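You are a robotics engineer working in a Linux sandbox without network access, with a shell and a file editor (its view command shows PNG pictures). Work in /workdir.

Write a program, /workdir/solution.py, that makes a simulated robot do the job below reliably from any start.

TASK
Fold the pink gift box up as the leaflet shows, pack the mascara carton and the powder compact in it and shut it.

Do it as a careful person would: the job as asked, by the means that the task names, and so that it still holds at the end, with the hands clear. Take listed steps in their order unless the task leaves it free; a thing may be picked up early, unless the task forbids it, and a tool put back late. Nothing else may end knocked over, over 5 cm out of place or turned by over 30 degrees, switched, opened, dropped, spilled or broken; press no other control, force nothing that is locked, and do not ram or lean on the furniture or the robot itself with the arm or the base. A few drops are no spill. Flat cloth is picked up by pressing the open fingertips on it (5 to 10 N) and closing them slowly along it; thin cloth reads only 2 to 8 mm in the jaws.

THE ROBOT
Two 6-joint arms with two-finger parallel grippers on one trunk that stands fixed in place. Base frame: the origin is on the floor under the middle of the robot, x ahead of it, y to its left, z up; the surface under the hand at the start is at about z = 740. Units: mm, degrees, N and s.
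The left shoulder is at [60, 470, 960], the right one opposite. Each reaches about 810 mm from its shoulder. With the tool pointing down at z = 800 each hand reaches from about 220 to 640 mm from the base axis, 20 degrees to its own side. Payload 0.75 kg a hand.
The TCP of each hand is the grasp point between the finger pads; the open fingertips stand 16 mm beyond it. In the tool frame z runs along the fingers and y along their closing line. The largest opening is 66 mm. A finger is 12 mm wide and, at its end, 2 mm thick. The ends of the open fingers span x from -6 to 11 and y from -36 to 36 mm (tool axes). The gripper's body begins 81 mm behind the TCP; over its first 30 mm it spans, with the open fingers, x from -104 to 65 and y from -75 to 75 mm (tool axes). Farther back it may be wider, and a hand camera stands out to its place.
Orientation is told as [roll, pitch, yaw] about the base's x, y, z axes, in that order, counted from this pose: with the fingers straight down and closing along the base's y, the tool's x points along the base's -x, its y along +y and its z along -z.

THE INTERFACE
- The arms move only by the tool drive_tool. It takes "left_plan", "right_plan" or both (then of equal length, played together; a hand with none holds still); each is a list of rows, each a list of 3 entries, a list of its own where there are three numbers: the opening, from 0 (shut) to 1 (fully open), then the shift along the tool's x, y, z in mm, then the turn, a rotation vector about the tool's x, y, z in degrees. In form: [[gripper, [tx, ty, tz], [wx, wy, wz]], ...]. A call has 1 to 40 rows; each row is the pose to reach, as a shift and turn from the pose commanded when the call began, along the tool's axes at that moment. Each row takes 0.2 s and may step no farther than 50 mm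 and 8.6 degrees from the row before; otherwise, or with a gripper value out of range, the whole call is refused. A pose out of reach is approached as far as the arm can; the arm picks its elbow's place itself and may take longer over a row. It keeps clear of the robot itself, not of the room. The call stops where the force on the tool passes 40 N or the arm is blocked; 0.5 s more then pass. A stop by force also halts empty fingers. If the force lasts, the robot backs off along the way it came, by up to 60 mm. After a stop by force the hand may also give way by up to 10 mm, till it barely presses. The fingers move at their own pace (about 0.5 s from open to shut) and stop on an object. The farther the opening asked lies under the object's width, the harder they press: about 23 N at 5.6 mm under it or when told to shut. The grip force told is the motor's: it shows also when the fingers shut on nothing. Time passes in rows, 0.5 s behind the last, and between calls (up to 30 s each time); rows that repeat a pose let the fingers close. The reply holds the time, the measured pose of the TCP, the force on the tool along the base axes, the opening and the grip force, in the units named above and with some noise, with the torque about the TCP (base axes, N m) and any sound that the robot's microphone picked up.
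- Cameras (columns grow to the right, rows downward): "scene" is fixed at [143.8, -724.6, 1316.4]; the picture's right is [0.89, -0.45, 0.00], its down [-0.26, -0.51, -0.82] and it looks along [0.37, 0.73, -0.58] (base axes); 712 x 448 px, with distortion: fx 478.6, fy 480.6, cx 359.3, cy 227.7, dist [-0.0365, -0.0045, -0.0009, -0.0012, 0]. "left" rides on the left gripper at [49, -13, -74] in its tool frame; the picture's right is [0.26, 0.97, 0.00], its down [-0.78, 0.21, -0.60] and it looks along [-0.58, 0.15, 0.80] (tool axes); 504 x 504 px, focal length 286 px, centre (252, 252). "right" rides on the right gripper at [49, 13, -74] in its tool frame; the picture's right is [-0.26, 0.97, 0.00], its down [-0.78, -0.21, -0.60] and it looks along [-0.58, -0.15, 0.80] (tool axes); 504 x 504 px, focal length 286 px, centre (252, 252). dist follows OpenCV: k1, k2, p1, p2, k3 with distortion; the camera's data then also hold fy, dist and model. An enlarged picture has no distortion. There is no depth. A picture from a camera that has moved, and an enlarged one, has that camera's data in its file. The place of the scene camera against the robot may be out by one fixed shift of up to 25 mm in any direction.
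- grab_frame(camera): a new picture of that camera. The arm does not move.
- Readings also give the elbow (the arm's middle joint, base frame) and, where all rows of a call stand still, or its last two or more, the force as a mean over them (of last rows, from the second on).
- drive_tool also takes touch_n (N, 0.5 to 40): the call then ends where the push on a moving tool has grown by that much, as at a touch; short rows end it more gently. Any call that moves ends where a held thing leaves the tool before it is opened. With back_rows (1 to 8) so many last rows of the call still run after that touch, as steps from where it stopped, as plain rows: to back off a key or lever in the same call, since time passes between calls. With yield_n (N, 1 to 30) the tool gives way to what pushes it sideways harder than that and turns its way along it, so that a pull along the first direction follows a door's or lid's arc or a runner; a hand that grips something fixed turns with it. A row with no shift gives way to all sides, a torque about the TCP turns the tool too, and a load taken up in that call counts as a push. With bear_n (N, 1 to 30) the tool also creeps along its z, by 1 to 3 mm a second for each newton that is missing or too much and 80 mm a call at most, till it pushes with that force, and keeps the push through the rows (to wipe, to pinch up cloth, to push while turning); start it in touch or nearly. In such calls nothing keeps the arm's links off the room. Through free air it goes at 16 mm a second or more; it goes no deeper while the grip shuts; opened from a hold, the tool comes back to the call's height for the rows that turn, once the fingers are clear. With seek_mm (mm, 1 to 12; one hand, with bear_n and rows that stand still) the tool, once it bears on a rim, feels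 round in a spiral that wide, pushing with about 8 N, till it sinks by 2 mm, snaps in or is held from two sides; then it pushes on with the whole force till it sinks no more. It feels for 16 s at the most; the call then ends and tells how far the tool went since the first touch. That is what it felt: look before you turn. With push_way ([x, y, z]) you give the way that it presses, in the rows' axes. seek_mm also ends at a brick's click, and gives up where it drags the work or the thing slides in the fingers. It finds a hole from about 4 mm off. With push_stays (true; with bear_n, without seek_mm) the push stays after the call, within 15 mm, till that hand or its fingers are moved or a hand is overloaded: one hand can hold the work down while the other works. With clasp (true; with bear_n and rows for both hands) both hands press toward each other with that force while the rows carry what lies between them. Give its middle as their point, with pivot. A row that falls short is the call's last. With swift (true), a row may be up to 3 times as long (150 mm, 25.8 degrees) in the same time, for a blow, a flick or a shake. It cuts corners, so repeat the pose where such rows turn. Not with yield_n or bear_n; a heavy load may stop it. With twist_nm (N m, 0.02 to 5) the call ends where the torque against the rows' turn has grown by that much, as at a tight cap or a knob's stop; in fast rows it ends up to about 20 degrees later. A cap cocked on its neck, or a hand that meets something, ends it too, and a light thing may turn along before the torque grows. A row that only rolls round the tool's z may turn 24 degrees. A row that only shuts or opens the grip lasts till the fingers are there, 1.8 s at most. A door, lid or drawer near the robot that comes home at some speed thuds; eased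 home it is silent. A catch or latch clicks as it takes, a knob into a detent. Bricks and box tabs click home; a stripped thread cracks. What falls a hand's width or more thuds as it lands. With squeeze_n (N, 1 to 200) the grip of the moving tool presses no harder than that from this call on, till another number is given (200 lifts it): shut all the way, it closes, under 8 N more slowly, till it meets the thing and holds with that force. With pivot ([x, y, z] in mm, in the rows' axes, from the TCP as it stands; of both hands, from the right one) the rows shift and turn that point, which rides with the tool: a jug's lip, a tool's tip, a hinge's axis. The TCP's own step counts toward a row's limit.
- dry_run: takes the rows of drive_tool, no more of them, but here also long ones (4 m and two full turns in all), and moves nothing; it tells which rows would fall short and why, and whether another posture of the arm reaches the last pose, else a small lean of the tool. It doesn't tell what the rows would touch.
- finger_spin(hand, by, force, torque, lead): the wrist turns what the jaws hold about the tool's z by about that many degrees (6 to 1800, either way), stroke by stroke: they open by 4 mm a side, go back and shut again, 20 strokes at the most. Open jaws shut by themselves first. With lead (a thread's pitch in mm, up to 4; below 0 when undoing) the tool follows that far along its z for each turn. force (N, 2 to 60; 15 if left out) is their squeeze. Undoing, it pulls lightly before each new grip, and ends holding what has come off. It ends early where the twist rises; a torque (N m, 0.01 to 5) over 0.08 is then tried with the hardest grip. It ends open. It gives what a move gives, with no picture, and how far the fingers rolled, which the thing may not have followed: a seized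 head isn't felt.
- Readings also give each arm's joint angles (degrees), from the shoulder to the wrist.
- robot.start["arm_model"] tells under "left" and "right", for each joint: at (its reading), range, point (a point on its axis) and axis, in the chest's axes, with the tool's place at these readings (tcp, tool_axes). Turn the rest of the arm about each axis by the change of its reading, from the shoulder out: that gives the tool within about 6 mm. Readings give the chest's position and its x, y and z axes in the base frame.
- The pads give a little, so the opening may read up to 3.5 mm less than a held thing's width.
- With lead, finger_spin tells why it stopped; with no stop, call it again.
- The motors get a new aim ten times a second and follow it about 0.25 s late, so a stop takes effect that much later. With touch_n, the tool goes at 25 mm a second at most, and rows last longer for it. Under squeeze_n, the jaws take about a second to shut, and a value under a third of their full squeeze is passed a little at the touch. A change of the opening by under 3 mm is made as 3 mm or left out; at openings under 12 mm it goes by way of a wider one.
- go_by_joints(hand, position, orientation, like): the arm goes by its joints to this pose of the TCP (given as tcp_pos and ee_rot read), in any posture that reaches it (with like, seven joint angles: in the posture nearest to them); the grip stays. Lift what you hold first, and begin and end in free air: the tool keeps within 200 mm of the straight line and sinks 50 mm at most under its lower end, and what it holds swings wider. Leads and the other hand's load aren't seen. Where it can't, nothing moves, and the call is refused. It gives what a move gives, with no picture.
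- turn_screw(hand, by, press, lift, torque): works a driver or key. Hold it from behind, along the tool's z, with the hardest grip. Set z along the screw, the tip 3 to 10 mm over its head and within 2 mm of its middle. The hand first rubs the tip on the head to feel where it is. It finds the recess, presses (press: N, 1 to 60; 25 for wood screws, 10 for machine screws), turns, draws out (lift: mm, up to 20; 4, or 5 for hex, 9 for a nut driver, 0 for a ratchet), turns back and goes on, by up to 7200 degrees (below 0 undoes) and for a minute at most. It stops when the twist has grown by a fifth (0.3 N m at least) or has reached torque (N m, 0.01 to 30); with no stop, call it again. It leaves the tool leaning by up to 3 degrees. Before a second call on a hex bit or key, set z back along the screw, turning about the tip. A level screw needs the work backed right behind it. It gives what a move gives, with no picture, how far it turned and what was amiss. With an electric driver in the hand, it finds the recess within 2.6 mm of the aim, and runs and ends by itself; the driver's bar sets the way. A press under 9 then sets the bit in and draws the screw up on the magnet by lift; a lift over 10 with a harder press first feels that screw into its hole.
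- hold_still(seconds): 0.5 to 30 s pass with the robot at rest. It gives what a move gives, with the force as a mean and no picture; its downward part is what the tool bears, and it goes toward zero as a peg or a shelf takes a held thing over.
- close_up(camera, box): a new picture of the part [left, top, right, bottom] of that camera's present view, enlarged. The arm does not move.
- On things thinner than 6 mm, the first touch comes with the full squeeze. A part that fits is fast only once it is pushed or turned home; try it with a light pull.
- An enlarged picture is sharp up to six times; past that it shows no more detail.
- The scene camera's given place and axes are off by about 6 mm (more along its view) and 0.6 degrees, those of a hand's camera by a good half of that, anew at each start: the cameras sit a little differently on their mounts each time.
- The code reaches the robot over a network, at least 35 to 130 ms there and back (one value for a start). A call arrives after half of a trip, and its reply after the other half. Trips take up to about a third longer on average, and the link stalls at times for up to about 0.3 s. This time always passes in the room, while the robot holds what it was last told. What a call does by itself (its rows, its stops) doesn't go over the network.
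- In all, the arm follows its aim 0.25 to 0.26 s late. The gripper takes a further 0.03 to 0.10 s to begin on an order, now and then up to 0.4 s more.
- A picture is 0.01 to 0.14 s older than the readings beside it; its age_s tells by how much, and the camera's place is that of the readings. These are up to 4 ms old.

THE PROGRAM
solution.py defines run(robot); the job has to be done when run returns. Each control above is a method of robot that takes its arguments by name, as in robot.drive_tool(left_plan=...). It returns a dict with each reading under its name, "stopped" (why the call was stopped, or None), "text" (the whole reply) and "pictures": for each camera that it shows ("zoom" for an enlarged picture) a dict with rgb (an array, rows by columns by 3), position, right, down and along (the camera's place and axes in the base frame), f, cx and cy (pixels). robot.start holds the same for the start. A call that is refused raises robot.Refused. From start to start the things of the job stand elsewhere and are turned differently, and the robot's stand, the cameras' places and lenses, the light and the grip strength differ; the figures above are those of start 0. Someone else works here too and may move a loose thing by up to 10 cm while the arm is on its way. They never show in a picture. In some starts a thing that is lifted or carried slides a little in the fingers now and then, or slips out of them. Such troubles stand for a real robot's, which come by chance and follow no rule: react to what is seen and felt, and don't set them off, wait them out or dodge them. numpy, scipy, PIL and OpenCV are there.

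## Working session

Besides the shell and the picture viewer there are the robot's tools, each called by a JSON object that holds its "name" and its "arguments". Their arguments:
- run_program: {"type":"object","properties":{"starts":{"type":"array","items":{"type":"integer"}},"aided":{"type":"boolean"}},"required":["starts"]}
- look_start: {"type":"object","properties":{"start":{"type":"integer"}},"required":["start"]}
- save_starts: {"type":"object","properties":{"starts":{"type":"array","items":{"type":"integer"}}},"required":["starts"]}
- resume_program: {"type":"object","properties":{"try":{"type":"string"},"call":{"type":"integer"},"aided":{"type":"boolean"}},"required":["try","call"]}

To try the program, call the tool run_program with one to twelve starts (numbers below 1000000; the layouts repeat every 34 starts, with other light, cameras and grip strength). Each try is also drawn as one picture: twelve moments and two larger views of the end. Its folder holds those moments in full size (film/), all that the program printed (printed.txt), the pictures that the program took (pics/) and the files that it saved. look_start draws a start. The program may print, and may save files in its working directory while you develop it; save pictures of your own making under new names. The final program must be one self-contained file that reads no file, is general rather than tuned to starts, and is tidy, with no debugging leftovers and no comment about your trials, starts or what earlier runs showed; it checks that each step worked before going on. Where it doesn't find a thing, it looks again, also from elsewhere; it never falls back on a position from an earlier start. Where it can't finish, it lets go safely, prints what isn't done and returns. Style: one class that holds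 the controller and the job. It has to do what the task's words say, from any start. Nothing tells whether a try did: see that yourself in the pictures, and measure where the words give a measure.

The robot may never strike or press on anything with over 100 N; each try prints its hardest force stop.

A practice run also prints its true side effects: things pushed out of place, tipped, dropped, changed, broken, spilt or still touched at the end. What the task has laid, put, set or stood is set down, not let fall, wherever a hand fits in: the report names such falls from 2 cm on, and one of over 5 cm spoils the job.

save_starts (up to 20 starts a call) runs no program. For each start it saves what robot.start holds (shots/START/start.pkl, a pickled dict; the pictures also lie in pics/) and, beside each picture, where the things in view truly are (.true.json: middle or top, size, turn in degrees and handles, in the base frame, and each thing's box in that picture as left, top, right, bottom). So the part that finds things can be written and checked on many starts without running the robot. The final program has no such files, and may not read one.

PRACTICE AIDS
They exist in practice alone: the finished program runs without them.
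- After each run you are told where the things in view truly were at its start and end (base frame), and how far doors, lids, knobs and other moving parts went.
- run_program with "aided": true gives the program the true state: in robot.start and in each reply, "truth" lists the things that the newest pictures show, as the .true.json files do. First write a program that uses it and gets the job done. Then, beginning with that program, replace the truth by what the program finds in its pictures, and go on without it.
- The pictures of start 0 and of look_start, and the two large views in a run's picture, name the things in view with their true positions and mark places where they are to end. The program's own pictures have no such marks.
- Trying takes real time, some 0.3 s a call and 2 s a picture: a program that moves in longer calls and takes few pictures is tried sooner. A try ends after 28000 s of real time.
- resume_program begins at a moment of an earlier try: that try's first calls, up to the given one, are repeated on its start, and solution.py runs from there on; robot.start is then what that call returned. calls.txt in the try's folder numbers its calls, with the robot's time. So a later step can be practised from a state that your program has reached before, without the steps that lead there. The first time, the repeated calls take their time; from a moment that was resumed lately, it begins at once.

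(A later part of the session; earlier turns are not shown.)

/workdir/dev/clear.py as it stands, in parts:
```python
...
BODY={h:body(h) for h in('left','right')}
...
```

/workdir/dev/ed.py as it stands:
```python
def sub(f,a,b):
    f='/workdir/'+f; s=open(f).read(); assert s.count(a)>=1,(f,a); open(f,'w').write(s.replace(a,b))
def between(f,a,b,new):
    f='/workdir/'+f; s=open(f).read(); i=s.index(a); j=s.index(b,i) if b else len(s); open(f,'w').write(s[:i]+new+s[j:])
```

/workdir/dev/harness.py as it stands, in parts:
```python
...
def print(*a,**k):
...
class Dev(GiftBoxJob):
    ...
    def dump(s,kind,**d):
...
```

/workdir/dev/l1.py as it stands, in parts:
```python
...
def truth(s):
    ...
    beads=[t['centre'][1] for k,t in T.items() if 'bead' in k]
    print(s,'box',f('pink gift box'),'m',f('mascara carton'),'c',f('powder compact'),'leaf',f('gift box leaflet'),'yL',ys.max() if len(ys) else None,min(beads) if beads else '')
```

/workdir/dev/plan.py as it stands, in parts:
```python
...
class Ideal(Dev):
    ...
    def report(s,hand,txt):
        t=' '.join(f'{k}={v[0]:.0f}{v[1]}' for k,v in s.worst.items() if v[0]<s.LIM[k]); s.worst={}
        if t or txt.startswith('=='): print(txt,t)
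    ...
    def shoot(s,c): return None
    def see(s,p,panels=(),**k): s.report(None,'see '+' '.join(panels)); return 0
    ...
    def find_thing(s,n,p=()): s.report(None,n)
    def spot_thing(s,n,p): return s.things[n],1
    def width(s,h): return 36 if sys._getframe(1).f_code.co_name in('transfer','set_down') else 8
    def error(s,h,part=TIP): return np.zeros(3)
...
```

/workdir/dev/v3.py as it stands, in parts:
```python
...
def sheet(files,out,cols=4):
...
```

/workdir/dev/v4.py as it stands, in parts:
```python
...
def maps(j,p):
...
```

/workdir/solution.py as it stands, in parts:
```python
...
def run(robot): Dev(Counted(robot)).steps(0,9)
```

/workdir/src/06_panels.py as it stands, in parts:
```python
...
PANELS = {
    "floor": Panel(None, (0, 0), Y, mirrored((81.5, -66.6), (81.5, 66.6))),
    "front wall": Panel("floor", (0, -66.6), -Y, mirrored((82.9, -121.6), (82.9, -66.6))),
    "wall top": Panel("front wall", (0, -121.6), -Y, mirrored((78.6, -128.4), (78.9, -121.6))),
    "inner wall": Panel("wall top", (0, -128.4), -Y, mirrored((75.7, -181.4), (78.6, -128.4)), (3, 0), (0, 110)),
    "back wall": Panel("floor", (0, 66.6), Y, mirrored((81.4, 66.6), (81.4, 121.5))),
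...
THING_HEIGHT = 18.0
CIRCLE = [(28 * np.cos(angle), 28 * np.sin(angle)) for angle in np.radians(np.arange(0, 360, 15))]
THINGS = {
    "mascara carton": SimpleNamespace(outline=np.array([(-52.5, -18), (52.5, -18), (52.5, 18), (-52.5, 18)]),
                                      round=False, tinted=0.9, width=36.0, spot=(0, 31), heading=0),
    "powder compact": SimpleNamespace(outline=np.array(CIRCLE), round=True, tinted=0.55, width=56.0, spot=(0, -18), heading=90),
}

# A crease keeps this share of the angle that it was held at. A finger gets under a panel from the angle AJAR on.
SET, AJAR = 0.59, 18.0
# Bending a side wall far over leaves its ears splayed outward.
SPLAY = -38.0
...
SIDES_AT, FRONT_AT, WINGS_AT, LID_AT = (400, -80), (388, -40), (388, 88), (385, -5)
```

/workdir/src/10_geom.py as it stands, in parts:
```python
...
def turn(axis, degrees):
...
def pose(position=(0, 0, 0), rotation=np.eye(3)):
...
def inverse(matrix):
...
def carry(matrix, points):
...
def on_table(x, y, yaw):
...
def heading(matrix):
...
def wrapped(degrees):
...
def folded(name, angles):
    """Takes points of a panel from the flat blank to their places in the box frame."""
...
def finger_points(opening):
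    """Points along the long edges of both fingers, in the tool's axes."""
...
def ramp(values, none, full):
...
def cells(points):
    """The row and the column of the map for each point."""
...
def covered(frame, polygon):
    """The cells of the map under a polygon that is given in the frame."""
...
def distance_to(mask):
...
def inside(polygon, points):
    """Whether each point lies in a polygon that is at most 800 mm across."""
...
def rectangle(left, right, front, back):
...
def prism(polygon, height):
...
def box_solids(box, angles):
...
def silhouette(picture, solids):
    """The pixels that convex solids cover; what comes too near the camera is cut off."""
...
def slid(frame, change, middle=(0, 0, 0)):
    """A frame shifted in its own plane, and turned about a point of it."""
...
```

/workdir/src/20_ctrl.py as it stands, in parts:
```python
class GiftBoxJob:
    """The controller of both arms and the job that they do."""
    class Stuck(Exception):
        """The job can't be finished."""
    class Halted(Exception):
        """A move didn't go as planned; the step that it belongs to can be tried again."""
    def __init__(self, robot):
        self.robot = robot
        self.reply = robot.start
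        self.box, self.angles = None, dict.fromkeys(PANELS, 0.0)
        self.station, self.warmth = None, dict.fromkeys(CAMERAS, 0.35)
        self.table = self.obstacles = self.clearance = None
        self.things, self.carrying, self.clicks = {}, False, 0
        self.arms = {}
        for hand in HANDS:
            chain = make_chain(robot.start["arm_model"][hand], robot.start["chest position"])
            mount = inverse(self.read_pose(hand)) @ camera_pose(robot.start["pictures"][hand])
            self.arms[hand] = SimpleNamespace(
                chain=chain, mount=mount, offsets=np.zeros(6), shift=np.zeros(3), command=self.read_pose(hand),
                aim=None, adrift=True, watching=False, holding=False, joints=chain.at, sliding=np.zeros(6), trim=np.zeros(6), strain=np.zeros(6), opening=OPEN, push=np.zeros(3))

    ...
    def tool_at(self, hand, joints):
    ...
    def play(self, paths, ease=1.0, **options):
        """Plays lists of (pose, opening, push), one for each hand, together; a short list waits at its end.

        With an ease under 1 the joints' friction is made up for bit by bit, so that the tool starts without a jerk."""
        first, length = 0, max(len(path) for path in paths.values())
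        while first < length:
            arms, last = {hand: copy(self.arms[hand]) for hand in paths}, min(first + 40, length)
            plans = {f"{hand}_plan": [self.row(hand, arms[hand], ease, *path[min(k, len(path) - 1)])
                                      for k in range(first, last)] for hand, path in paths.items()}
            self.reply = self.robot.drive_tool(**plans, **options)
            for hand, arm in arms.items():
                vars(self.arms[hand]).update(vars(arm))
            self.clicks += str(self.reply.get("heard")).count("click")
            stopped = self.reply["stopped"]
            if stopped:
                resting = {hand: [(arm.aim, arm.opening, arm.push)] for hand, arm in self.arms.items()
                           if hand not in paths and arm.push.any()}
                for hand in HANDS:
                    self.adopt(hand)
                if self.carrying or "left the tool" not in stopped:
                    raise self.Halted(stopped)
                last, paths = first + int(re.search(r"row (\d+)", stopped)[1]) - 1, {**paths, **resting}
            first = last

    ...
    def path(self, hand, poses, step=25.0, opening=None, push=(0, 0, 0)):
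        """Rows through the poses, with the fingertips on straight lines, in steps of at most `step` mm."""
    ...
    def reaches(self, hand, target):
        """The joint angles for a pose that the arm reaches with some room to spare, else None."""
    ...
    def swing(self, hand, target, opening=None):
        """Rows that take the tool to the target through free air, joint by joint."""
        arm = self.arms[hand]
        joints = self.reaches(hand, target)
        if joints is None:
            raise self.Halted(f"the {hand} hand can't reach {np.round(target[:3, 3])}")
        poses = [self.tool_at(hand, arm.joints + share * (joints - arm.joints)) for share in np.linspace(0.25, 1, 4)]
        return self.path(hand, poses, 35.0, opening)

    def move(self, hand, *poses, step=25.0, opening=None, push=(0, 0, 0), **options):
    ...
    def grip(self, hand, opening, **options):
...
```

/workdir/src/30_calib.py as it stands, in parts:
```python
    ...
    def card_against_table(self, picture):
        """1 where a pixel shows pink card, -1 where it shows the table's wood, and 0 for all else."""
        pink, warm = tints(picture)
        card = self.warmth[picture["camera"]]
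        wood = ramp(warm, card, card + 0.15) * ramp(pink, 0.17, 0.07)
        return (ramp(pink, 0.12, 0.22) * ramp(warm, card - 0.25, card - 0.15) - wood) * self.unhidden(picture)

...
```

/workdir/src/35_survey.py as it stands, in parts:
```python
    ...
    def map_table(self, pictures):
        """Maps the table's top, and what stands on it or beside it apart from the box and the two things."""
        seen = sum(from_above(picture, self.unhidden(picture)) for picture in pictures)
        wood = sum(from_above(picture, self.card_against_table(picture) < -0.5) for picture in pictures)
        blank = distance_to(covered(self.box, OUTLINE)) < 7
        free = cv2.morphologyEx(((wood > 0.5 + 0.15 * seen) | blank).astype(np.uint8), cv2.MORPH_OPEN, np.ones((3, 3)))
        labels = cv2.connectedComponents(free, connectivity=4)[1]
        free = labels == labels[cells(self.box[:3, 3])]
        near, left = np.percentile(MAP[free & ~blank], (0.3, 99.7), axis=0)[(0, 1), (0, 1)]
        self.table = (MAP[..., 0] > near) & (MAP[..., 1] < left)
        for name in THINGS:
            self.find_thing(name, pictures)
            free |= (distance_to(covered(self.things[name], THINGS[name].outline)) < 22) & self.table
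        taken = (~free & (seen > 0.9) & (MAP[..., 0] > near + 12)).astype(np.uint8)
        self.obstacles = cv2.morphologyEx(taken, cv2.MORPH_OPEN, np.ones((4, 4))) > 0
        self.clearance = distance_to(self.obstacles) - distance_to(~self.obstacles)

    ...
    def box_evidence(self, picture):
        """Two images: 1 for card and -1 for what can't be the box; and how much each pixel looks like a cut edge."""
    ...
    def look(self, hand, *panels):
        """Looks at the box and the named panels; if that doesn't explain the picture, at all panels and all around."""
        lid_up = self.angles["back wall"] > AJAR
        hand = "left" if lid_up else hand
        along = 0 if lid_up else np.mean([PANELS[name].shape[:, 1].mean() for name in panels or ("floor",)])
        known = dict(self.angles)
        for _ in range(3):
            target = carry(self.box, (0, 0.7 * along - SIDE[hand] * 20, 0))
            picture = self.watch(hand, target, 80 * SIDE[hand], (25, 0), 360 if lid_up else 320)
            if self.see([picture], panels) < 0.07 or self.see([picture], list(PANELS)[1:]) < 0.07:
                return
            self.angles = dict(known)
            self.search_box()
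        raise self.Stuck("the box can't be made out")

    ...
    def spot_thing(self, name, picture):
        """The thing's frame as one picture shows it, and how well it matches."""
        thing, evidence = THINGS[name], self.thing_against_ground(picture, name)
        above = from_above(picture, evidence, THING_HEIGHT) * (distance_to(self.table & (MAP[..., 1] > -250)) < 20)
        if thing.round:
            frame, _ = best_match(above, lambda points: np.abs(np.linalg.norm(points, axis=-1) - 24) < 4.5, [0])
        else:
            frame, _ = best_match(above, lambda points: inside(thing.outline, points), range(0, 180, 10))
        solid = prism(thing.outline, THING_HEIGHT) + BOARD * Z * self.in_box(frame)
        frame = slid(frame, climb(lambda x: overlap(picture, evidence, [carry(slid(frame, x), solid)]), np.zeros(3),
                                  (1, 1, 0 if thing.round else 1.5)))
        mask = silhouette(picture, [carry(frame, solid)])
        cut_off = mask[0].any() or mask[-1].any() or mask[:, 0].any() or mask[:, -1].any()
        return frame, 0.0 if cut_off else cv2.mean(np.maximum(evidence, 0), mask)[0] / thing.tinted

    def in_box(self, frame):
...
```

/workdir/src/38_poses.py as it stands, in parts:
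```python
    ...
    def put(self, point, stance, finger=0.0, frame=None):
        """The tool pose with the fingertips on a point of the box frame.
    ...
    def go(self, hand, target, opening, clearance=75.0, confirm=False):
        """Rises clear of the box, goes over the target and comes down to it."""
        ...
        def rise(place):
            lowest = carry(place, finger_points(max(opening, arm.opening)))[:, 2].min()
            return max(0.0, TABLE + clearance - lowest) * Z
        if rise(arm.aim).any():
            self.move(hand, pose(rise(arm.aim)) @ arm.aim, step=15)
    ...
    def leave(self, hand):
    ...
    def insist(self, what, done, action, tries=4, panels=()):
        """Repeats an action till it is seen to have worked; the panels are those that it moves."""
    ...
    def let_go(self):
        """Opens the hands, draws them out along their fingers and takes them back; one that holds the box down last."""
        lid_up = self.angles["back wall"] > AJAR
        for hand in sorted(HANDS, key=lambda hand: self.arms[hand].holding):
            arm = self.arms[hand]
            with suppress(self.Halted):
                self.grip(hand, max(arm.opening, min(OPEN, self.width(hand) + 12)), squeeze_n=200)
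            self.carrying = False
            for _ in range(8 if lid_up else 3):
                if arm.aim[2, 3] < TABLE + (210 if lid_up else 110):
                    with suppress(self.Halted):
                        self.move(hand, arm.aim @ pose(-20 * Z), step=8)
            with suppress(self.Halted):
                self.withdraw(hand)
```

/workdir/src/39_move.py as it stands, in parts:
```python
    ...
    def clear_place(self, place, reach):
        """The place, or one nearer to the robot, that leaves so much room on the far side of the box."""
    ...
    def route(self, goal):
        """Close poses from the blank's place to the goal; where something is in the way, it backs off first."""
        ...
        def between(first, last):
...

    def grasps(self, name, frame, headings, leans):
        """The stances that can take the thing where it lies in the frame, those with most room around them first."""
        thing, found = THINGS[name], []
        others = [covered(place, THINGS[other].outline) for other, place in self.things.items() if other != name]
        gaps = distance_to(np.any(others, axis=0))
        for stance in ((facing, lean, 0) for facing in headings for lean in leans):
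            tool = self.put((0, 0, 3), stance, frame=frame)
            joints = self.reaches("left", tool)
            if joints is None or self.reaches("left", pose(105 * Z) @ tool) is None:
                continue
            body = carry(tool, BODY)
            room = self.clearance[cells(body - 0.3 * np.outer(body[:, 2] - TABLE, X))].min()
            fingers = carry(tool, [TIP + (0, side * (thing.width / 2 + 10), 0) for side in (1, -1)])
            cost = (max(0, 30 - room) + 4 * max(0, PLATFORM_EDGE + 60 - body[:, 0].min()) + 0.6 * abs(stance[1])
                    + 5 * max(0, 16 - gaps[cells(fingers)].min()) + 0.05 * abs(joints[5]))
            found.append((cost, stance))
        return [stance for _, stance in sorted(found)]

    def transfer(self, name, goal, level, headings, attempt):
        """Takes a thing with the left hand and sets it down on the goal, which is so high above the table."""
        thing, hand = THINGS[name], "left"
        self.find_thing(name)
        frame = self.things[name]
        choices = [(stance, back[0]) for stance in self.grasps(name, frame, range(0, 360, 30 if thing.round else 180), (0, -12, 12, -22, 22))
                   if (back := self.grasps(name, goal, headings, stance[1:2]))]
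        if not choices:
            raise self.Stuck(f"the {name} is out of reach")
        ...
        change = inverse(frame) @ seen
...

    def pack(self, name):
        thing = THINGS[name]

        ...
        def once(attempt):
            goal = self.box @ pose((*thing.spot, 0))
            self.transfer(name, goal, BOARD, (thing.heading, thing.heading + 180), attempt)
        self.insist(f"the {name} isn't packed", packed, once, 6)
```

```bash
cd /workdir/dev; cat > m1.py <<'E'
"""Map from a run's first calibration dump."""
from plan import *
def load(run):
    f=sorted(glob.glob(f'/workdir/runs/{run}/cal_*.pkl'))[0]; d=pickle.load(open(f,'rb')); m=pickle.load(open(f'/workdir/runs/{run}/mark_mapped.pkl','rb'))
    j=Ideal(int(run.split('start')[1])%34)
    for k in('box','table','obstacles','clearance','things','warmth'): setattr(j,k,m[k])
    return j,d,m
def draw(j,extra=None):
    im=np.zeros((*MAP.shape[:2],3),np.uint8); im[j.table]=(60,110,150); im[j.obstacles]=(200,200,200)
    if extra is not None: im[extra]=im[extra]//2+np.array((0,100,0),np.uint8)
    im[covered(j.box,OUTLINE)]=(200,150,250)
    for k,f in j.things.items(): im[covered(f,THINGS[k].outline)]=(255,200,0)
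    im=cv2.resize(im[::-1,::-1],None,fx=2,fy=2,interpolation=cv2.INTER_NEAREST)
    for x in range(200,800,100):
        for y in range(-400,500,100):
            r,c=cells(np.array([x,y])); cv2.circle(im,(int(2*(MAP.shape[1]-1-c)),int(2*(MAP.shape[0]-1-r))),2 if y else 4,(0,0,255),-1)
    return im
if __name__=='__main__':
    ims=[draw(load(r)[0]) for r in sys.argv[1:]]
    cv2.imwrite('/workdir/pics/maps.png',np.vstack([np.hstack(ims[k:k+2]) for k in range(0,len(ims),2)]))
E
python3 m1.py 050_start7 050_start26 050_start23 050_start15
```

```text
(no output)
```

View /workdir/pics/maps.png

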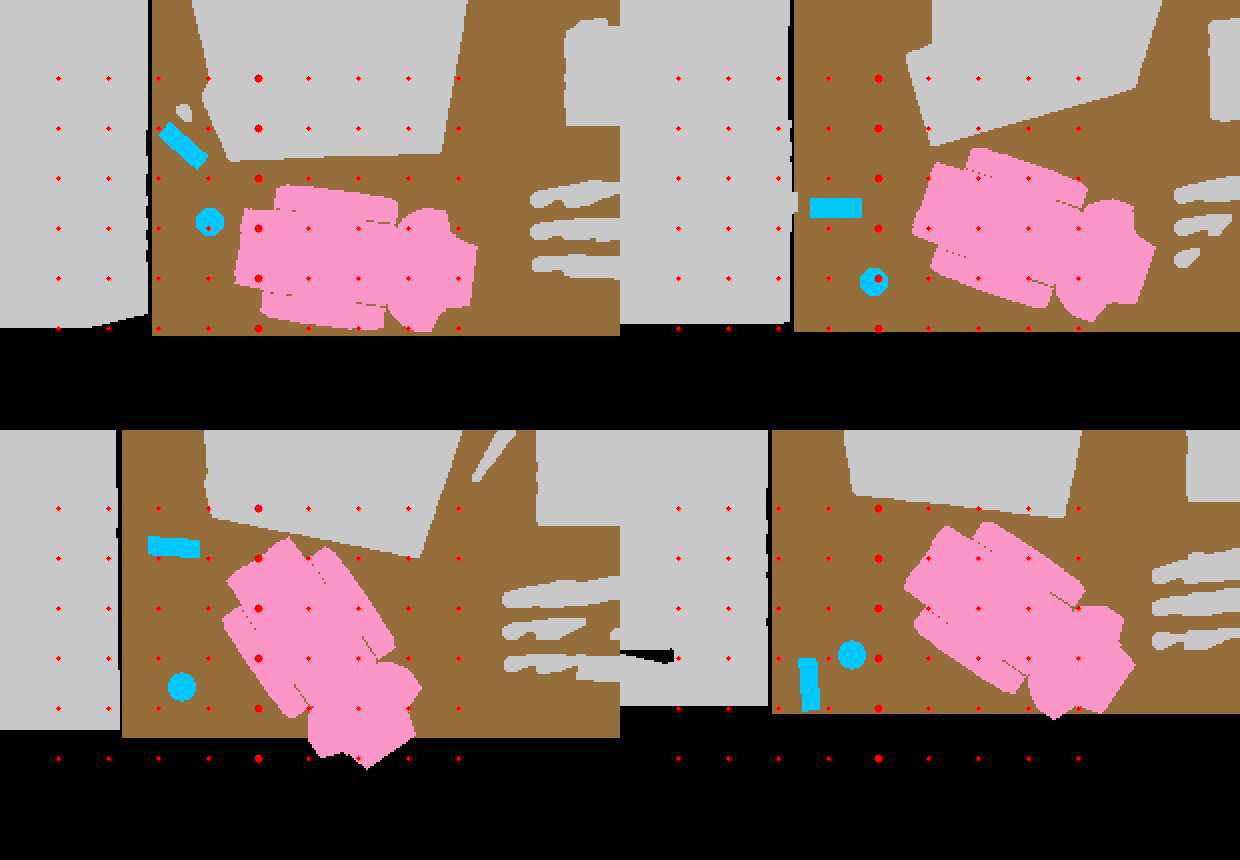

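```bash
cd /workdir/dev; cat > v6.py <<'E'
"""Evidence of confirm dumps: python3 v6.py RUN kind n ..."""
from plan import *
run,kind=sys.argv[1:3]; j=Ideal(int(run.split('start')[1])%34); ims=[]
for n in sys.argv[3:]:
    d=pickle.load(open(glob.glob(f'/workdir/runs/{run}/{kind}_{int(n):04d}.pkl')[0],'rb')); j.warmth=d['warmth']
    for h in HANDS: j.arms[h].mount=d['mounts'][h]
    j.box,j.angles=d.get('est',d['prior']); p=d['pictures'][0]; f,r=j.box_evidence(p)
    m=silhouette(p,box_solids(j.box,j.angles)); e=np.dstack([np.maximum(-f,0),np.maximum(f,0),0*f])*255; e=e.astype(np.uint8); a=p['rgb'].copy()
    for im in(a,e): cv2.drawContours(im,cv2.findContours(m,cv2.RETR_EXTERNAL,cv2.CHAIN_APPROX_NONE)[0],-1,(0,128,255),1)
    ims.append(cv2.resize(np.vstack([a,e]),None,fx=.7,fy=.7,interpolation=cv2.INTER_AREA))
cv2.imwrite('/workdir/pics/sheet.png',np.hstack(ims)[...,::-1])
E
ls ../runs/050_start15/conf*; python3 v6.py 050_start15 conf 480 528; grep -h confirm ../runs/050_*/log.txt | awk '{print $3}' | sort | uniq -c
```

```text
../runs/050_start15/conf_0068.pkl
../runs/050_start15/conf_0081.pkl
../runs/050_start15/conf_0085.pkl
../runs/050_start15/conf_0099.pkl
../runs/050_start15/conf_0103.pkl
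../runs/050_start15/conf_0148.pkl
../runs/050_start15/conf_0174.pkl
../runs/050_start15/conf_0179.pkl
../runs/050_start15/conf_0195.pkl
../runs/050_start15/conf_0224.pkl
../runs/050_start15/conf_0239.pkl
../runs/050_start15/conf_0266.pkl
../runs/050_start15/conf_0354.pkl
../runs/050_start15/conf_0366.pkl
../runs/050_start15/conf_0480.pkl
../runs/050_start15/conf_0492.pkl
../runs/050_start15/conf_0504.pkl
../runs/050_start15/conf_0516.pkl
../runs/050_start15/conf_0528.pkl
      2 0.01
      4 0.15
      2 0.16
     12 0.17
      6 0.18
      8 0.19
      1 0.21
```

View /workdir/pics/sheet.png

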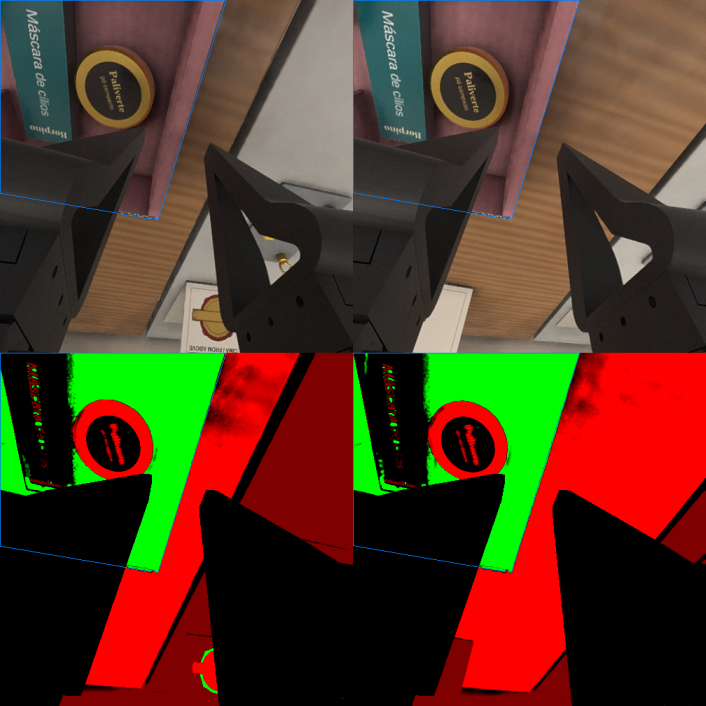

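```bash
cd /workdir/dev; cat > /tmp/e.py <<'E'
import sys; sys.path.insert(0,'/workdir/dev')
from ed import *
f='src/30_calib.py'
sub(f,"wood = ramp(warm, card, card + 0.15) * ramp(pink, 0.17, 0.07)","wood = ramp(warm, card, card + 0.15) * ramp(pink, 0.17, 0.07) * ramp(pink, -0.3, -0.15)")
f='src/20_ctrl.py'
sub(f,"""        \"\"\"Rows that take the tool to the target through free air, joint by joint.\"\"\"""","""        \"\"\"Rows that take the tool to the target through free air, joint by joint, but never lower than the ends.\"\"\"""")
sub(f,"""        poses = [self.tool_at(hand, arm.joints + share * (joints - arm.joints)) for share in np.linspace(0.25, 1, 4)]
        return self.path(hand, poses, 35.0, opening)
""","""        poses = [self.tool_at(hand, arm.joints + share * (joints - arm.joints)) for share in np.linspace(0, 1, 7)]
        heights = np.array([self.height(hand, place, arm.opening) for place in poses])
        rises = np.maximum(heights[[0, -1]].min() - heights, 0)
        return self.path(hand, [pose(rise * Z) @ place for place, rise in zip(poses[1:], rises[1:])], 35.0, opening)

    def height(self, hand, place, opening):
        \"\"\"How high above the table the fingers, and what they carry, are with the tool at this place.\"\"\"
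        return carry(place, [*finger_points(opening), *self.arms[hand].load])[:, 2].min() - TABLE
""")
sub(f,"self.things, self.carrying, self.clicks = {}, False, 0","self.things, self.work_gaps, self.clicks = {}, None, 0")
sub(f,"watching=False, holding=False,","watching=False, holding=False, load=(),")
sub(f,"if self.carrying or \"left the tool\" not in stopped:","if len(self.arms[\"left\"].load) or \"left the tool\" not in stopped:")
f='src/38_poses.py'
sub(f,"""            lowest = carry(place, finger_points(max(opening, arm.opening)))[:, 2].min()
            return max(0.0, TABLE + clearance - lowest) * Z
""","""            return max(0.0, clearance - self.height(hand, place, max(opening, arm.opening))) * Z
""")
sub(f,"            self.carrying = False\n","            arm.load = ()\n")
f='src/35_survey.py'
sub(f,"(distance_to(self.table & (MAP[..., 1] > -250)) < 20)","(distance_to(self.table & (MAP[..., 1] > -150)) < 110)")
sub(f,"""        taken = (~free & (seen > 0.9) & (MAP[..., 0] > near + 12)).astype(np.uint8)
""","""        rim = (MAP[..., 0] < near + 12) | (np.abs(MAP[..., 1] - left - 15) < 30)
        taken = (~free & ~rim & (seen > 0.9)).astype(np.uint8)
""")
sub(f,"""            free |= (distance_to(covered(self.things[name], THINGS[name].outline)) < 22) & self.table
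""","""            free |= distance_to(covered(self.things[name], THINGS[name].outline)) < 30
""")
f='src/39_move.py'
between(f,"    def grasps(self","    def pack(self",'''    def others(self, name):
        """How far each cell of the map is from the other thing."""
        return distance_to(np.any([covered(place, THINGS[other].outline)
                                   for other, place in self.things.items() if other != name], axis=0))

    def grasps(self, name, frame, headings, leans):
        """The stances in reach that can take the thing where it lies in the frame, each with how cramped it is."""
        tray = distance_to(covered(self.box, PANELS["floor"].shape)) + 999 * (self.angles["front wall"] < AJAR)
        gaps, found = np.minimum(self.others(name), tray - 12 + 999 * self.in_box(frame)), []
        for stance in ((facing, lean, 0) for facing in headings for lean in leans):
            tool = self.put((0, 0, 3), stance, frame=frame)
            joints, body = self.reaches("left", tool), carry(tool, BODY)
            if (joints is None or self.reaches("left", pose(105 * Z) @ tool) is None
                    or body[:, 0].min() < PLATFORM_EDGE + 15 or (tray[cells(body)] < 10)[body[:, 2] < TABLE + 62].any()):
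                continue
            room = self.clearance[cells(body - 0.3 * np.outer(body[:, 2] - TABLE, X))].min()
            fingers = carry(tool, [TIP + (0, side * (THINGS[name].width / 2 + 10), 0) for side in (1, -1)])
            found.append((max(0, 30 - room) + 4 * max(0, PLATFORM_EDGE + 60 - body[:, 0].min()) + 0.6 * abs(stance[1])
                          + 5 * max(0, 16 - gaps[cells(fingers)].min()) + 0.05 * abs(joints[5]), stance))
        return found

    def parking(self, name):
        """A free place for the thing beside the work, near to where it lies and well within reach."""
        thing, found = THINGS[name], []
        room = np.minimum.reduce([self.work_gaps, self.others(name) - 8, self.clearance]).astype(np.float32)
        reach = np.linalg.norm((MAP - self.arms["left"].chain.points[0])[..., :2], axis=-1)
        allowed = (distance_to(~self.table) > 6) & (MAP[..., 0] > PLATFORM_EDGE + 100)
        costs = np.linalg.norm(MAP - self.things[name][:3, 3], axis=-1) / 8 + np.maximum(reach - 550, 0) + 1e4 * ~allowed
        around = MAP[:31, :31] - MAP[15, 15]
        for yaw in [0] if thing.round else range(0, 180, 15):
            margin = cv2.erode(room, inside(thing.outline, around @ turn(Z, yaw)).astype(np.uint8))
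            cost = costs + 2 * np.maximum(18 - margin, 0) + 1e3 * np.maximum(10 - margin, 0)
            found.append((cost.min(), *MAP.reshape(-1, 3)[cost.argmin(), :2], yaw))
        return on_table(*min(found)[1:])

    def draw_in(self, name):
        """Slides a thing that no grasp reaches to a better place, with the fingertips on its top."""
        top = pose((THING_HEIGHT - BOARD) * Z) @ self.things[name]
        stances = self.grasps(name, top, range(0, 360, 30), (-34, -17))
        if not stances:
            raise self.Stuck(f"the {name} is out of reach")
        start, shift = self.put((0, 0, 4), min(stances)[1], frame=top), (self.parking(name) - self.things[name])[:3, 3]
        self.go("left", pose(10 * Z) @ start, 0.0)
        self.move("left", start, step=3, push=-6 * Z)
        self.move("left", pose(shift * min(1, 70 / (np.linalg.norm(shift) + 1))) @ start, step=5, push=-6 * Z)
        self.leave("left")

    def transfer(self, name, goal, headings, attempt):
        """Takes a thing with the left hand and sets it down on the goal, or else brings it nearer."""
        thing, frame = THINGS[name], self.things[name]
        places = self.grasps(name, goal, headings, LEANS)
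        choices = sorted((cost + more, first, last) for cost, first in self.grasps(name, frame, thing.headings, LEANS)
                         for more, last in places if first[1] == last[1])
        if choices:
            _, first, last = choices[attempt // 2 % len(choices)]
            if self.pick(name, first):
                self.deliver(name, self.grasp_pose(goal, last))
        else:
            self.draw_in(name)
        self.find_thing(name)

    def grasp_pose(self, frame, stance):
        return self.put((0, 0, 3.5 + 0.1 * abs(stance[1]) + BOARD * self.in_box(frame)), stance, frame=frame)

    def pick(self, name, stance):
        """Grips a thing gently, if a last look from close above shows it in its place."""
        thing, hand, frame = THINGS[name], "left", self.things[name]
        self.go(hand, self.put((0, 0, 70), stance, frame=frame), OPEN, 90)
        seen, score = self.spot_thing(name, self.shoot(hand))
        change = inverse(frame) @ seen
        twist = 0 if thing.round else wrapped(2 * heading(change)) / 2
        print("near", name, round(score, 2), change[:2, 3], twist, stance)
        if score < 0.3 or np.linalg.norm(change[:2, 3]) > 15 or abs(twist) > 15:
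            return False
        frame = self.things[name] = slid(frame, (*change[:2, 3], twist))
        target = self.grasp_pose(frame, stance)
        self.move(hand, pose(52 * Z) @ target, target, step=10,
                  opening=min(OPEN, thing.width + (10 if self.in_box(frame) else 24)))
        if np.linalg.norm(self.error(hand)) > 7:
            raise self.Halted(f"the hand didn't get down to the {name}")
        self.grip(hand, 0.0, squeeze_n=8)
        self.grip(hand, 0.0)
        if self.width(hand) < 12:
            raise self.Halted("the fingers shut on nothing")
        self.arms[hand].load = carry(inverse(target) @ frame, prism(thing.outline, THING_HEIGHT))
        return True

    def deliver(self, name, target):
        """Sets the held thing down at the target; if that fails, back where it was."""
        source = self.arms["left"].aim
        try:
            self.set_down(target)
            self.things[name] = on_table(*(target @ inverse(source) @ self.things[name])[:2, 3], 0)
        except self.Halted as reason:
            print(f"the {name} wasn't set down: {reason}")
            self.grip("left", 0.0)
            if self.width("left") > 12:
                self.set_down(source)
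        self.arms["left"].load = ()
        self.grip("left", OPEN, squeeze_n=200)

    def set_down(self, target):
        self.go("left", pose(9 * Z) @ target, 0.0, 68 if self.angles["front wall"] > AJAR else 32)
        self.move("left", pose(-0.5 * Z) @ target, step=2)
        self.arms["left"].load = ()
        self.grip("left", min(OPEN, self.width("left") + 10))
        self.move("left", pose(75 * Z) @ target, step=12)

    def clear_the_way(self, goal):
        """Sets a thing aside if it lies where the box will be slid or folded."""
        front = self.clear_place(FRONT_AT, 150)
        needed = covered(front, rectangle(-92, 92, -200, 300)) | covered(front, rectangle(-18, 18, -222, 0))
        for box in self.route(goal)[::3] + [goal, self.clear_place(SIDES_AT, 126)]:
            needed |= covered(box, OUTLINE)
        self.work_gaps = distance_to(needed)
        for name, thing in THINGS.items():
            def aside(attempt):
                self.find_thing(name)
                self.transfer(name, self.parking(name), thing.headings, attempt)
            self.insist(f"the {name} is in the way",
                        lambda: self.work_gaps[covered(self.things[name], thing.outline)].min() > 3, aside, 6)

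''')
sub(f,"""            goal = self.box @ pose((*thing.spot, 0))
            self.transfer(name, goal, BOARD, (thing.heading, thing.heading + 180), attempt)
        self.insist(f"the {name} isn't packed", packed, once, 6)""","""            self.find_thing(name)
            self.transfer(name, self.box @ pose((*thing.spot, 0)), (thing.heading, thing.heading + 180), attempt)
        self.insist(f"the {name} isn't packed", packed, once, 8)""")
f='src/06_panels.py'
between(f,"THINGS = {","# A crease keeps",'''THINGS = {
    "mascara carton": SimpleNamespace(outline=np.array([(-52.5, -18), (52.5, -18), (52.5, 18), (-52.5, 18)]),
                                      round=False, tinted=0.9, width=36.0, headings=(0, 180), spot=(0, 31), heading=0),
    "powder compact": SimpleNamespace(outline=np.array(CIRCLE), round=True, tinted=0.55, width=56.0,
                                      headings=range(0, 360, 30), spot=(0, -18), heading=90),
}
LEANS = (0, -12, 12, -22, 22)

''')
E
python3 /tmp/e.py; cat > q1.py <<'E'
"""q of confirm and see dumps with the present code"""
from plan import *
for f in sorted(glob.glob(f'/workdir/runs/{sys.argv[1]}')):
    d=pickle.load(open(f,'rb')); j=Ideal(int(f.split('start')[1].split('/')[0])%34); j.warmth=d['warmth']
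    for h in HANDS: j.arms[h].mount=d['mounts'][h]
    j.box,j.angles=d['prior']; q=GiftBoxJob.see(j,d['pictures'],d['panels']); print(f[14:],'%.3f'%q,(inverse(d['prior'][0])@j.box)[:2,3])
E
python3 q1.py '050_start15/conf_0[45]*'; python3 q1.py '050_start15/see_05[2-9]*';python3 q1.py '050_start12/conf_062*'
```

```text
050_start15/conf_0480.pkl 0.052 [0.  0.5]
050_start15/conf_0492.pkl 0.050 [0. 0.]
050_start15/conf_0504.pkl 0.051 [-1.  0.]
050_start15/conf_0516.pkl 0.048 [-0.5 -0.5]
050_start15/conf_0528.pkl 0.047 [ 0.  -0.5]
050_start15/see_0525.pkl 0.044 [-1.  1.]
050_start15/see_0552.pkl 0.026 [-3.8 -4.5]
050_start15/see_0577.pkl 0.004 [-0.5  1. ]
050_start12/conf_0625.pkl 0.057 [1.3 3. ]
```

```bash
cd /workdir/dev; cat > /tmp/e.py <<'E'
import sys; sys.path.insert(0,'/workdir/dev')
from ed import *
sub('src/39_move.py',"self.things[name] = on_table(*(target @ inverse(source) @ self.things[name])[:2, 3], 0)","self.things[name] = target @ inverse(source) @ self.things[name]\n            self.things[name][2, 3] = TABLE")
sub('src/35_survey.py',"self.see([picture], list(PANELS)[1:]) < 0.07","self.see([picture], list(PANELS)[1:]) < 0.1")
sub('dev/plan.py',"in('transfer','set_down')","in('pick','deliver','set_down')")
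E
python3 /tmp/e.py; cat > l2.py <<'E'
from l1 import *
import m1,harness
YL={0:320,1:200,2:264,3:260,4:215,5:264,6:308,8:272,9:270,10:316,11:320,13:215,14:312,16:212,17:366,18:268,19:260,20:312,21:215,24:308,25:366,27:264,28:212,29:308,30:212,31:316,32:308,33:264}
import builtins
for s in range(34):
    T=truth(s); run=glob.glob(f'/workdir/runs/050_start{s}')
    if run:
        j,_,_=m1.load(f'050_start{s}'); yl=MAP[j.table][:,1].max(); j.obstacles&=np.abs(MAP[...,1]-yl-15)>=30
    else:
        j=Ideal(s); b=T['pink gift box']; j.box=on_table(*b['centre'][:2],b['yaw']); j.table=(MAP[...,0]>190)&(MAP[...,1]<YL[s])
        j.obstacles=(MAP[...,1]>YL[s]+45)|((MAP[...,0]>max(560,b['centre'][0]+170))&(MAP[...,1]<40)&(MAP[...,1]>-380))
        j.things={n:on_table(*T[n]['centre'][:2],T[n]['yaw']+90) for n in THINGS}
    j.clearance=distance_to(j.obstacles)-distance_to(~j.obstacles); out=[]
    j.report=lambda *a:0
    di=j.draw_in
    def draw_in(n): p=j.parking(n); di(n); sh=(p-j.things[n])[:3,3]; j.things[n]=pose(sh*min(1,70/np.linalg.norm(sh)))@j.things[n]; out.append('DRAW %s %s'%(n[0],j.things[n][:2,3].round()))
    j.draw_in=draw_in
    dl=j.deliver
    def deliver(n,t): dl(n,t); out.append('%s>%s,%.0f'%(n[0],j.things[n][:2,3].round(),heading(j.things[n])))
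    j.deliver=deliver; pk=j.pick
    def pick(n,st): out.append(str(st[:2])); return pk(n,st)
    j.pick=pick; harness.print=lambda *a,**k:0
    try:
        j.clear_the_way(j.clear_place(SIDES_AT,176)); out.append('|')
        j.box=j.clear_place(WINGS_AT,158); j.angles['front wall']=90
        for n in THINGS: j.pack(n)
    except Exception as e: out.append('FAIL '+repr(e))
    builtins.print(s,' '.join(out),' '.join(f'{k}={v[0]:.0f}' for k,v in j.worst.items() if v[0]<dict(j.LIM,reach=3,obst=8)[k]))
E
time python3 l2.py
```

```text
0 | (180, 0) m>[388.  57.],0 (240, 0) p>[388. 106.],-150 
1 (180, 0) m>[500. 192.],-15 | (180, 0) m>[388.  57.],-0 (210, 12) p>[388. 106.],-120 obst=-20
2 (300, 0) p>[376. 228.],150 | (180, 12) m>[388.  57.],0 (300, 0) p>[388. 106.],150 
3 (180, 0) m>[484. 196.],0 | (180, 0) m>[388.  57.],0 (300, 0) p>[388. 106.],150 
4 (30, -22) p>[332. 208.],60 | (0, 12) m>[388.  57.],180 (30, -12) p>[388. 106.],60 
5 (300, 0) p>[336. 212.],180 | (180, 0) m>[388.  57.],-0 (300, 0) p>[388. 106.],150 
6 (240, 0) p>[332. 208.],-90 | (0, 12) m>[388.  57.],180 (210, 0) p>[388. 106.],-120 
7 (90, -22) p>[440. 208.],0 | DRAW m [524. 176.] (0, 0) m>[373.  57.],180 (90, -12) p>[373. 106.],-0 range=7 obst=4
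8 (120, 0) p>[348. 220.],0 | DRAW m [538. 195.] (180, 0) m>[388.  57.],0 (120, 0) p>[388. 106.],-30 
9 | (0, 0) m>[388.  57.],180 (210, -12) p>[388. 106.],-120 
10 | (180, 0) m>[388.  57.],-0 (150, 0) p>[388. 106.],-60 
11 | (0, 0) m>[388.  57.],180 (240, 0) p>[388. 106.],-150 
12 (120, -12) p>[272. 200.],60 | (0, 0) m>[388.  57.],180 (120, -12) p>[388. 106.],-30 
13 (30, -22) p>[444. 208.],60 | DRAW m [529. 145.] (180, 0) m>[388.  57.],0 (30, -12) p>[388. 106.],60 range=5 obst=-24
14 | (0, 0) m>[388.  57.],180 (0, 0) p>[388. 106.],90 
15 (180, 12) m>[336. 208.],15 (60, -22) p>[444. 208.],30 | (180, 12) m>[388.  57.],0 (60, -12) p>[388. 106.],30 range=7
16 (0, 0) m>[516. 164.],90 (210, -12) p>[284. 204.],-60 | (0, 0) m>[388.  57.],180 (210, -12) p>[388. 106.],-120 range=6
17 | (0, 0) m>[388.  57.],180 (120, 0) p>[388. 106.],-30 
18 | (180, -12) m>[388.  57.],0 (0, -12) p>[388. 106.],90 
19 | (0, 12) m>[388.  57.],180 (30, 0) p>[388. 106.],60 
20 | (180, -22) m>[388.  57.],0 (180, -12) p>[388. 106.],-90 range=5
21 (0, 0) m>[516. 164.],90 (210, -22) p>[272. 200.],-60 | (0, 0) m>[388.  57.],180 (240, -12) p>[388. 106.],-150 
22 | (180, 0) m>[388.  57.],-0 (150, 0) p>[388. 106.],-60 
23 (120, 0) p>[332. 208.],30 | DRAW m [564. 206.] (0, 0) m>[388.  57.],180 (90, 0) p>[388. 106.],-0 
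24 | (180, 0) m>[388.  57.],0 (60, 0) p>[388. 106.],30 
25 | (0, 0) m>[388.  57.],180 (120, 0) p>[388. 106.],-30 
26 (0, 0) m>[512. 148.],90 (180, -22) p>[584. 164.],-150 | (0, 0) m>[388.  57.],180 (330, 12) p>[388. 106.],120 obst=-28
27 (180, -22) p>[272. 200.],-30 | (180, 0) m>[388.  57.],-0 (210, -12) p>[388. 106.],-120 
28 (0, 0) m>[300. 196.],180 (0, -22) p>[492. 204.],90 | (0, 0) m>[388.  57.],180 (0, -12) p>[388. 106.],90 range=8
29 (0, 0) m>[504. 188.],135 (240, 0) p>[332. 208.],-90 | (0, 0) m>[388.  57.],180 (210, 0) p>[388. 106.],-120 
30 (270, -12) p>[284. 204.],-120 | (180, 12) m>[388.  57.],0 (270, -12) p>[388. 106.],180 
31 | (0, 0) m>[388.  57.],180 (240, 0) p>[388. 106.],-150 
32 | (0, 0) m>[388.  57.],180 (180, 0) p>[388. 106.],-90 
33 (0, 0) m>[392. 216.],180 | (0, 0) m>[388.  57.],180 (270, -12) p>[388. 106.],180 
real	1m7.583s
user	1m7.369s
sys	0m0.286s
```

```bash
cd /workdir; for s in 22 26 12 23; do echo "--- $s"; sed '/== mark pack_both/,$d' runs/050_start$s/log.txt | grep -E "lifted|see|drag|isn't|STOP|rock|confirm|near " | grep -v "r   |  box" | sed -E 's/ tip [^|]*\|/ |/; s/ box [-0-9,]+ / /' | cut -c1-100 | awk '{printf "%s ;; ", $0} END {print ""}' | sed 's/  */ /g'; done
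```

```text
--- 22
drag {'l': (-55, -95), 'r': (-55, 160)} 246,44,187 > 385,-80,180 ;; drag {'r': (0, 30)} 373,-66,181 > 384,-80,181 ;; 102 r lifted | fs=2 d=3,-0,-1.1 ;; 117 see r fs~41 ffe~-2 fbe~11 | d=-1,-1,0.5 ;; 131 see r fs~3 ffe~-2 fbe~-2 | d=-1,-1,0.5 ;; 138 r lifted | fs=15 d=1,-1,-1.5 ;; 153 see r fs~86 ffe~-13 fbe~-12 | fbe=-13 ffe=-14 fs=87 d=0,-1,0.1 ;; drag {'l': (0, -155), 'r': (0, 160)} 376,-80,178 > 400,-80,180 ;; drag {'r': (0, 30)} 395,-80,179 > 401,-80,179 ;; 177 confirm 0.01 [ 1.2 10. ] 0.8 ;; 199 r lifted | ns=2 d=-1,-0,0.8 ;; 211 see r ns~2 nfe~1 nbe~-8 | d=-1,-0,0.2 ;; 218 r lifted | ns=16 d=-2,-1,1.2 ;; 233 see r ns~88 nfe~-12 nbe~-12 | nbe=-14 nfe=-14 ns=87 d=0,-1,0.2 ;; drag {'r': (0, 30)} 401,-81,181 > 387,-40,181 ;; 265 see r fbe~89 fs~75 | fbe=87 d=-0,-1,-0.4 ;; 275 see r nbe~88 ns~76 | nbe=86 d=-0,-1,-0.4 ;; 292 see l ffe~95 fs~75 | ffe=93 d=2,-1,-0.2 ;; 302 see l nfe~88 ns~73 | nfe=88 d=2,-1,-0.2 ;; 309 l lifted | iw=-1 wt=11 d=2,-0,-0.2 ;; 321 see l fw~45 wt~21 | fw=48 iw=1 nfe=88 d=2,-0,0.0 ;; STOP 337 stopped in row 11 (left hand): the held thing left the tool; the commanded pose is now the ;; 342 l rock | bw=0 fw=90 iw=110 wt=70 d=2,-0,0.0 ;; 356 see l fw~90 | d=-0,-1,0.4 ;; 379 see r | iw=95 wt=84 d=0,0,0.0 ;; 391 r lifted | fw=16 d=0,0,0.0 ;; 406 see r fw~97 | fw=98 d=1,-2,0.6 ;; 413 r lifted | nw=10 d=1,-2,0.6 ;; 428 see r nw~98 | nw=98 d=1,-2,0.6 ;; 435 r lifted | flap=14 d=1,-2,0.6 ;; 450 see r flap~61 | flap=60 d=1,-2,0.6 ;; 456 see r fw~98 nw~97 flap~59 | d=-0,-1,0.2 ;; near mascara carton 0.9032721552656332 [0.5 0. ] 0.0 (180, 0, 0) (0, 0, 0) ;; near powder compact 0.692312282404638 [-1.5 -0.5] 0 (90, -12, 0) (270, -12, 0) ;; 
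--- 26
near mascara carton 1.0032176692312058 [-1.5 -0.5] 0.0 (0, -12, 0) (180, -12, 0) ;; near powder compact 0.5829205689204621 [ 0. -1.] 0 (180, -22, 0) (0, -22, 0) ;; drag {'l': (108, -95), 'r': (0, 160)} 402,-260,161 > 390,-104,177 ;; drag {'l': (0, -95), 'r': (0, 215)} 395,-116,175 > 388,-80,180 ;; 143 r lifted | fs=5 d=3,0,-1.6 ;; 155 see r fs~41 ffe~1 fbe~30 | d=0,-1,0.2 ;; 169 see r fs~3 ffe~-2 fbe~-4 | d=0,-1,0.2 ;; 176 r lifted | fs=16 d=1,-1,-0.8 ;; 191 see r fs~89 ffe~-16 fbe~-17 | fbe=-17 ffe=-17 fs=88 d=-0,-0,0.4 ;; drag {'l': (0, -95), 'r': (0, 215)} 385,-83,176 > 400,-80,180 ;; 222 r lifted | ns=14 d=0,-1,0.4 ;; 237 see r ns~87 nfe~-13 nbe~-13 | nbe=-14 nfe=-14 ns=87 d=1,-1,-0.4 ;; drag {'r': (0, 30)} 397,-81,179 > 389,-40,179 ;; 242 confirm 0.01 [ 3.1 -9. ] -0.4 ;; 266 see r fbe~88 fs~75 | fbe=86 d=-1,-1,-0.2 ;; 276 see r nbe~89 ns~75 | nbe=88 d=-0,-1,0.0 ;; 293 see l ffe~93 fs~74 | ffe=91 d=1,-0,-0.8 ;; 303 see l nfe~88 ns~74 | nfe=88 d=1,-0,-0.8 ;; 310 l lifted | wt=19 d=0,1,-0.8 ;; 322 see l fw~45 wt~21 | fw=44 iw=1 d=0,-0,-0.2 ;; STOP 338 stopped in row 11 (left hand): the held thing left the tool; the commanded pose is now the ;; 343 l rock | bw=0 iw=105 wt=70 d=1,-0,-0.2 ;; 345 l rock | bw=1 fw=90 iw=103 wt=78 d=1,-0,-0.2 tilt 1 ;; 359 see l fw~90 | d=-1,-1,0.8 ;; 394 r lifted | fw=14 d=-2,-2,-0.6 ;; 407 see r fw~98 | fw=97 d=-1,-1,0.0 ;; 414 r lifted | nw=14 d=-1,-1,0.0 ;; 427 see r nw~94 | nw=95 d=-1,-1,-0.2 ;; 434 r lifted | flap=14 d=-0,-2,-0.2 ;; 447 see r flap~62 | flap=61 d=-1,-2,-0.4 ;; 453 see r fw~99 nw~93 flap~60 | d=-1,-0,-0.6 ;; 
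--- 12
near powder compact 0.7681858335872933 [ 3. 19.] 0 (150, 0, 0) (90, 0, 0) ;; near powder compact 0.7813045353459257 [-2. -0.5] 0 (120, 0, 0) (90, 0, 0) ;; drag {'l': (-55, 215), 'r': (0, -40)} 431,-116,346 > 356,-110,301 ;; drag {'l': (-108, 95), 'r': (55, -40)} 377,-130,313 > 338,-105,268 ;; drag {'l': (-108, -30), 'r': (55, 160)} 352,-121,281 > 359,-90,235 ;; drag {'l': (-55, -95), 'r': (0, 215)} 360,-101,243 > 386,-80,198 ;; drag {'l': (0, -95), 'r': (0, 215)} 372,-87,207 > 400,-80,180 ;; drag {'l': (0, -95), 'r': (0, 215)} 397,-81,186 > 400,-80,180 ;; 205 r lifted | d=2,-0,-1.0 ;; 217 see r fs~36 ffe~-2 fbe~25 | d=-1,-1,-1.0 ;; 231 see r fs~37 ffe~-3 fbe~28 | d=-2,-1,-1.0 ;; 245 see r fs~7 ffe~-3 fbe~-1 | d=-2,-1,-1.0 ;; 252 r lifted | fs=12 d=2,-0,-3.0 ;; 264 see r fs~20 ffe~76 fbe~21 | d=-1,-0,-0.0 ;; 278 see r fs~87 ffe~-9 fbe~-11 | fbe=-12 ffe=-12 fs=86 d=1,-1,-0.6 ;; drag {'l': (0, -95), 'r': (0, 215)} 391,-79,177 > 400,-80,180 ;; drag {'l': (0, -95), 'r': (0, 215)} 394,-80,178 > 400,-80,180 ;; 329 r lifted | ns=15 d=-0,-1,0.4 ;; 344 see r ns~86 nfe~-14 nbe~-13 | nbe=-14 nfe=-14 ns=87 d=1,-1,-0.6 ;; drag {'r': (0, 30)} 398,-79,180 > 388,-40,180 ;; 376 see r fbe~91 fs~75 | fbe=89 d=-1,-2,0.0 ;; 386 see r nbe~89 ns~75 | nbe=86 d=-1,-2,0.0 ;; 403 see l ffe~95 fs~75 | ffe=94 fs=74 d=0,1,0.0 ;; 413 see l nfe~90 ns~75 | nfe=88 d=1,1,0.2 ;; 420 l lifted | wt=19 d=1,2,-0.8 ;; 432 see l fw~45 wt~20 | fw=42 iw=1 d=1,1,-0.8 ;; 452 l rock | bw=0 iw=101 wt=72 d=1,1,0.2 ;; 454 l rock | bw=1 fs=88 fw=90 iw=108 wt=69 d=2,1,0.2 tilt 1 ;; 467 see l fw~90 | d=0,1,0.0 ;; 501 r lifted | fw=16 d=-1,0,0.0 ;; 516 see r fw~99 | fw=100 d=-0,-1,0.4 ;; 523 r lifted | nw=15 d=-0,-2,0.4 ;; 538 see r nw~96 | nw=96 d=-1,-2,-0.2 ;; 545 r lifted | flap=13 d=0,-2,-0.2 ;; 558 see r flap~62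 | flap=60 d=0,-3,-0.2 ;; 564 see r fw~101 nw~95 flap~59 | d=-1,-1,-0.2 ;; near mascara carton 0.0 [0.4 1. ] 0.0 (0, 0, 0) (0, 0, 0) ;; near mascara carton 0.9854218556779881 [-0.1 1. ] 0.0 (0, 0, 0) (0, 0, 0) ;; near powder compact 0.8067267163638067 [-2. -1.5] 0 (90, 0, 0) (270, 0, 0) ;; 
--- 23
near powder compact 0.8580905758907266 [-0.5 0. ] 0 (120, 0, 0) (90, 0, 0) ;; near powder compact 0.8583964032929171 [-1. -0.5] 0 (120, 0, 0) (90, 0, 0) ;; drag {'l': (108, -95), 'r': (0, 160)} 453,-100,125 > 411,-80,170 ;; drag {'l': (55, -95), 'r': (0, 215)} 453,-93,149 > 400,-80,180 ;; drag {'l': (0, -95), 'r': (0, 215)} 416,-81,173 > 400,-80,180 ;; drag {'l': (0, -95), 'r': (0, 215)} 404,-78,177 > 400,-80,180 ;; 186 r lifted | fs=8 d=3,-2,-1.7 ;; 201 see r fs~35 ffe~-1 fbe~28 | d=0,-1,-0.7 ;; 215 see r fs~8 ffe~1 fbe~-5 | d=0,-1,-0.7 ;; 222 r lifted | fs=18 d=1,-1,-1.7 ;; 237 see r fs~86 ffe~-8 fbe~-8 | fbe=-9 ffe=-9 fs=85 d=0,-0,-0.5 ;; drag {'l': (0, -95), 'r': (0, 215)} 396,-76,175 > 400,-80,180 ;; drag {'l': (0, -95), 'r': (0, 215)} 405,-77,177 > 400,-80,180 ;; 288 r lifted | ns=14 d=-1,-1,0.4 ;; 303 see r ns~87 nfe~-16 nbe~-15 | nbe=-16 nfe=-16 ns=87 d=1,-1,-0.6 ;; drag {'r': (0, 30)} 403,-78,180 > 388,-40,180 ;; 334 see r fbe~90 fs~75 | fbe=88 d=-1,-1,-1.0 ;; 344 see r nbe~89 ns~74 | nbe=88 d=1,-1,-1.0 ;; 361 see l ffe~96 fs~73 | ffe=93 d=-0,-0,-0.6 ;; 371 see l nfe~89 ns~74 | nfe=88 d=-0,1,-0.2 ;; 378 l lifted | wt=18 d=-0,1,-1.2 ;; 390 see l fw~45 wt~21 | fw=45 iw=1 d=-1,-0,-1.2 ;; STOP 406 stopped in row 11 (left hand): the held thing left the tool; the commanded pose is now the ;; 411 l rock | bw=0 iw=108 wt=72 d=0,1,-0.2 ;; 425 see l fw~90 | d=-0,1,-0.8 ;; 448 see r | iw=97 wt=82 d=-2,-1,-1.0 ;; 460 r lifted | fw=16 d=-2,-1,-1.0 ;; 475 see r fw~101 | fw=101 d=-1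,-1,-0.2 ;; 482 r lifted | nw=15 d=-1,-2,-0.2 ;; 495 see r nw~96 | nw=96 d=-1,-2,-0.2 ;; 502 r lifted | flap=16 d=-1,-2,-0.2 ;; 517 see r flap~64 | flap=63 d=-2,-2,-0.4 ;; 523 see r fw~101 nw~95 flap~63 | d=-1,-2,-0.4 ;; 
```

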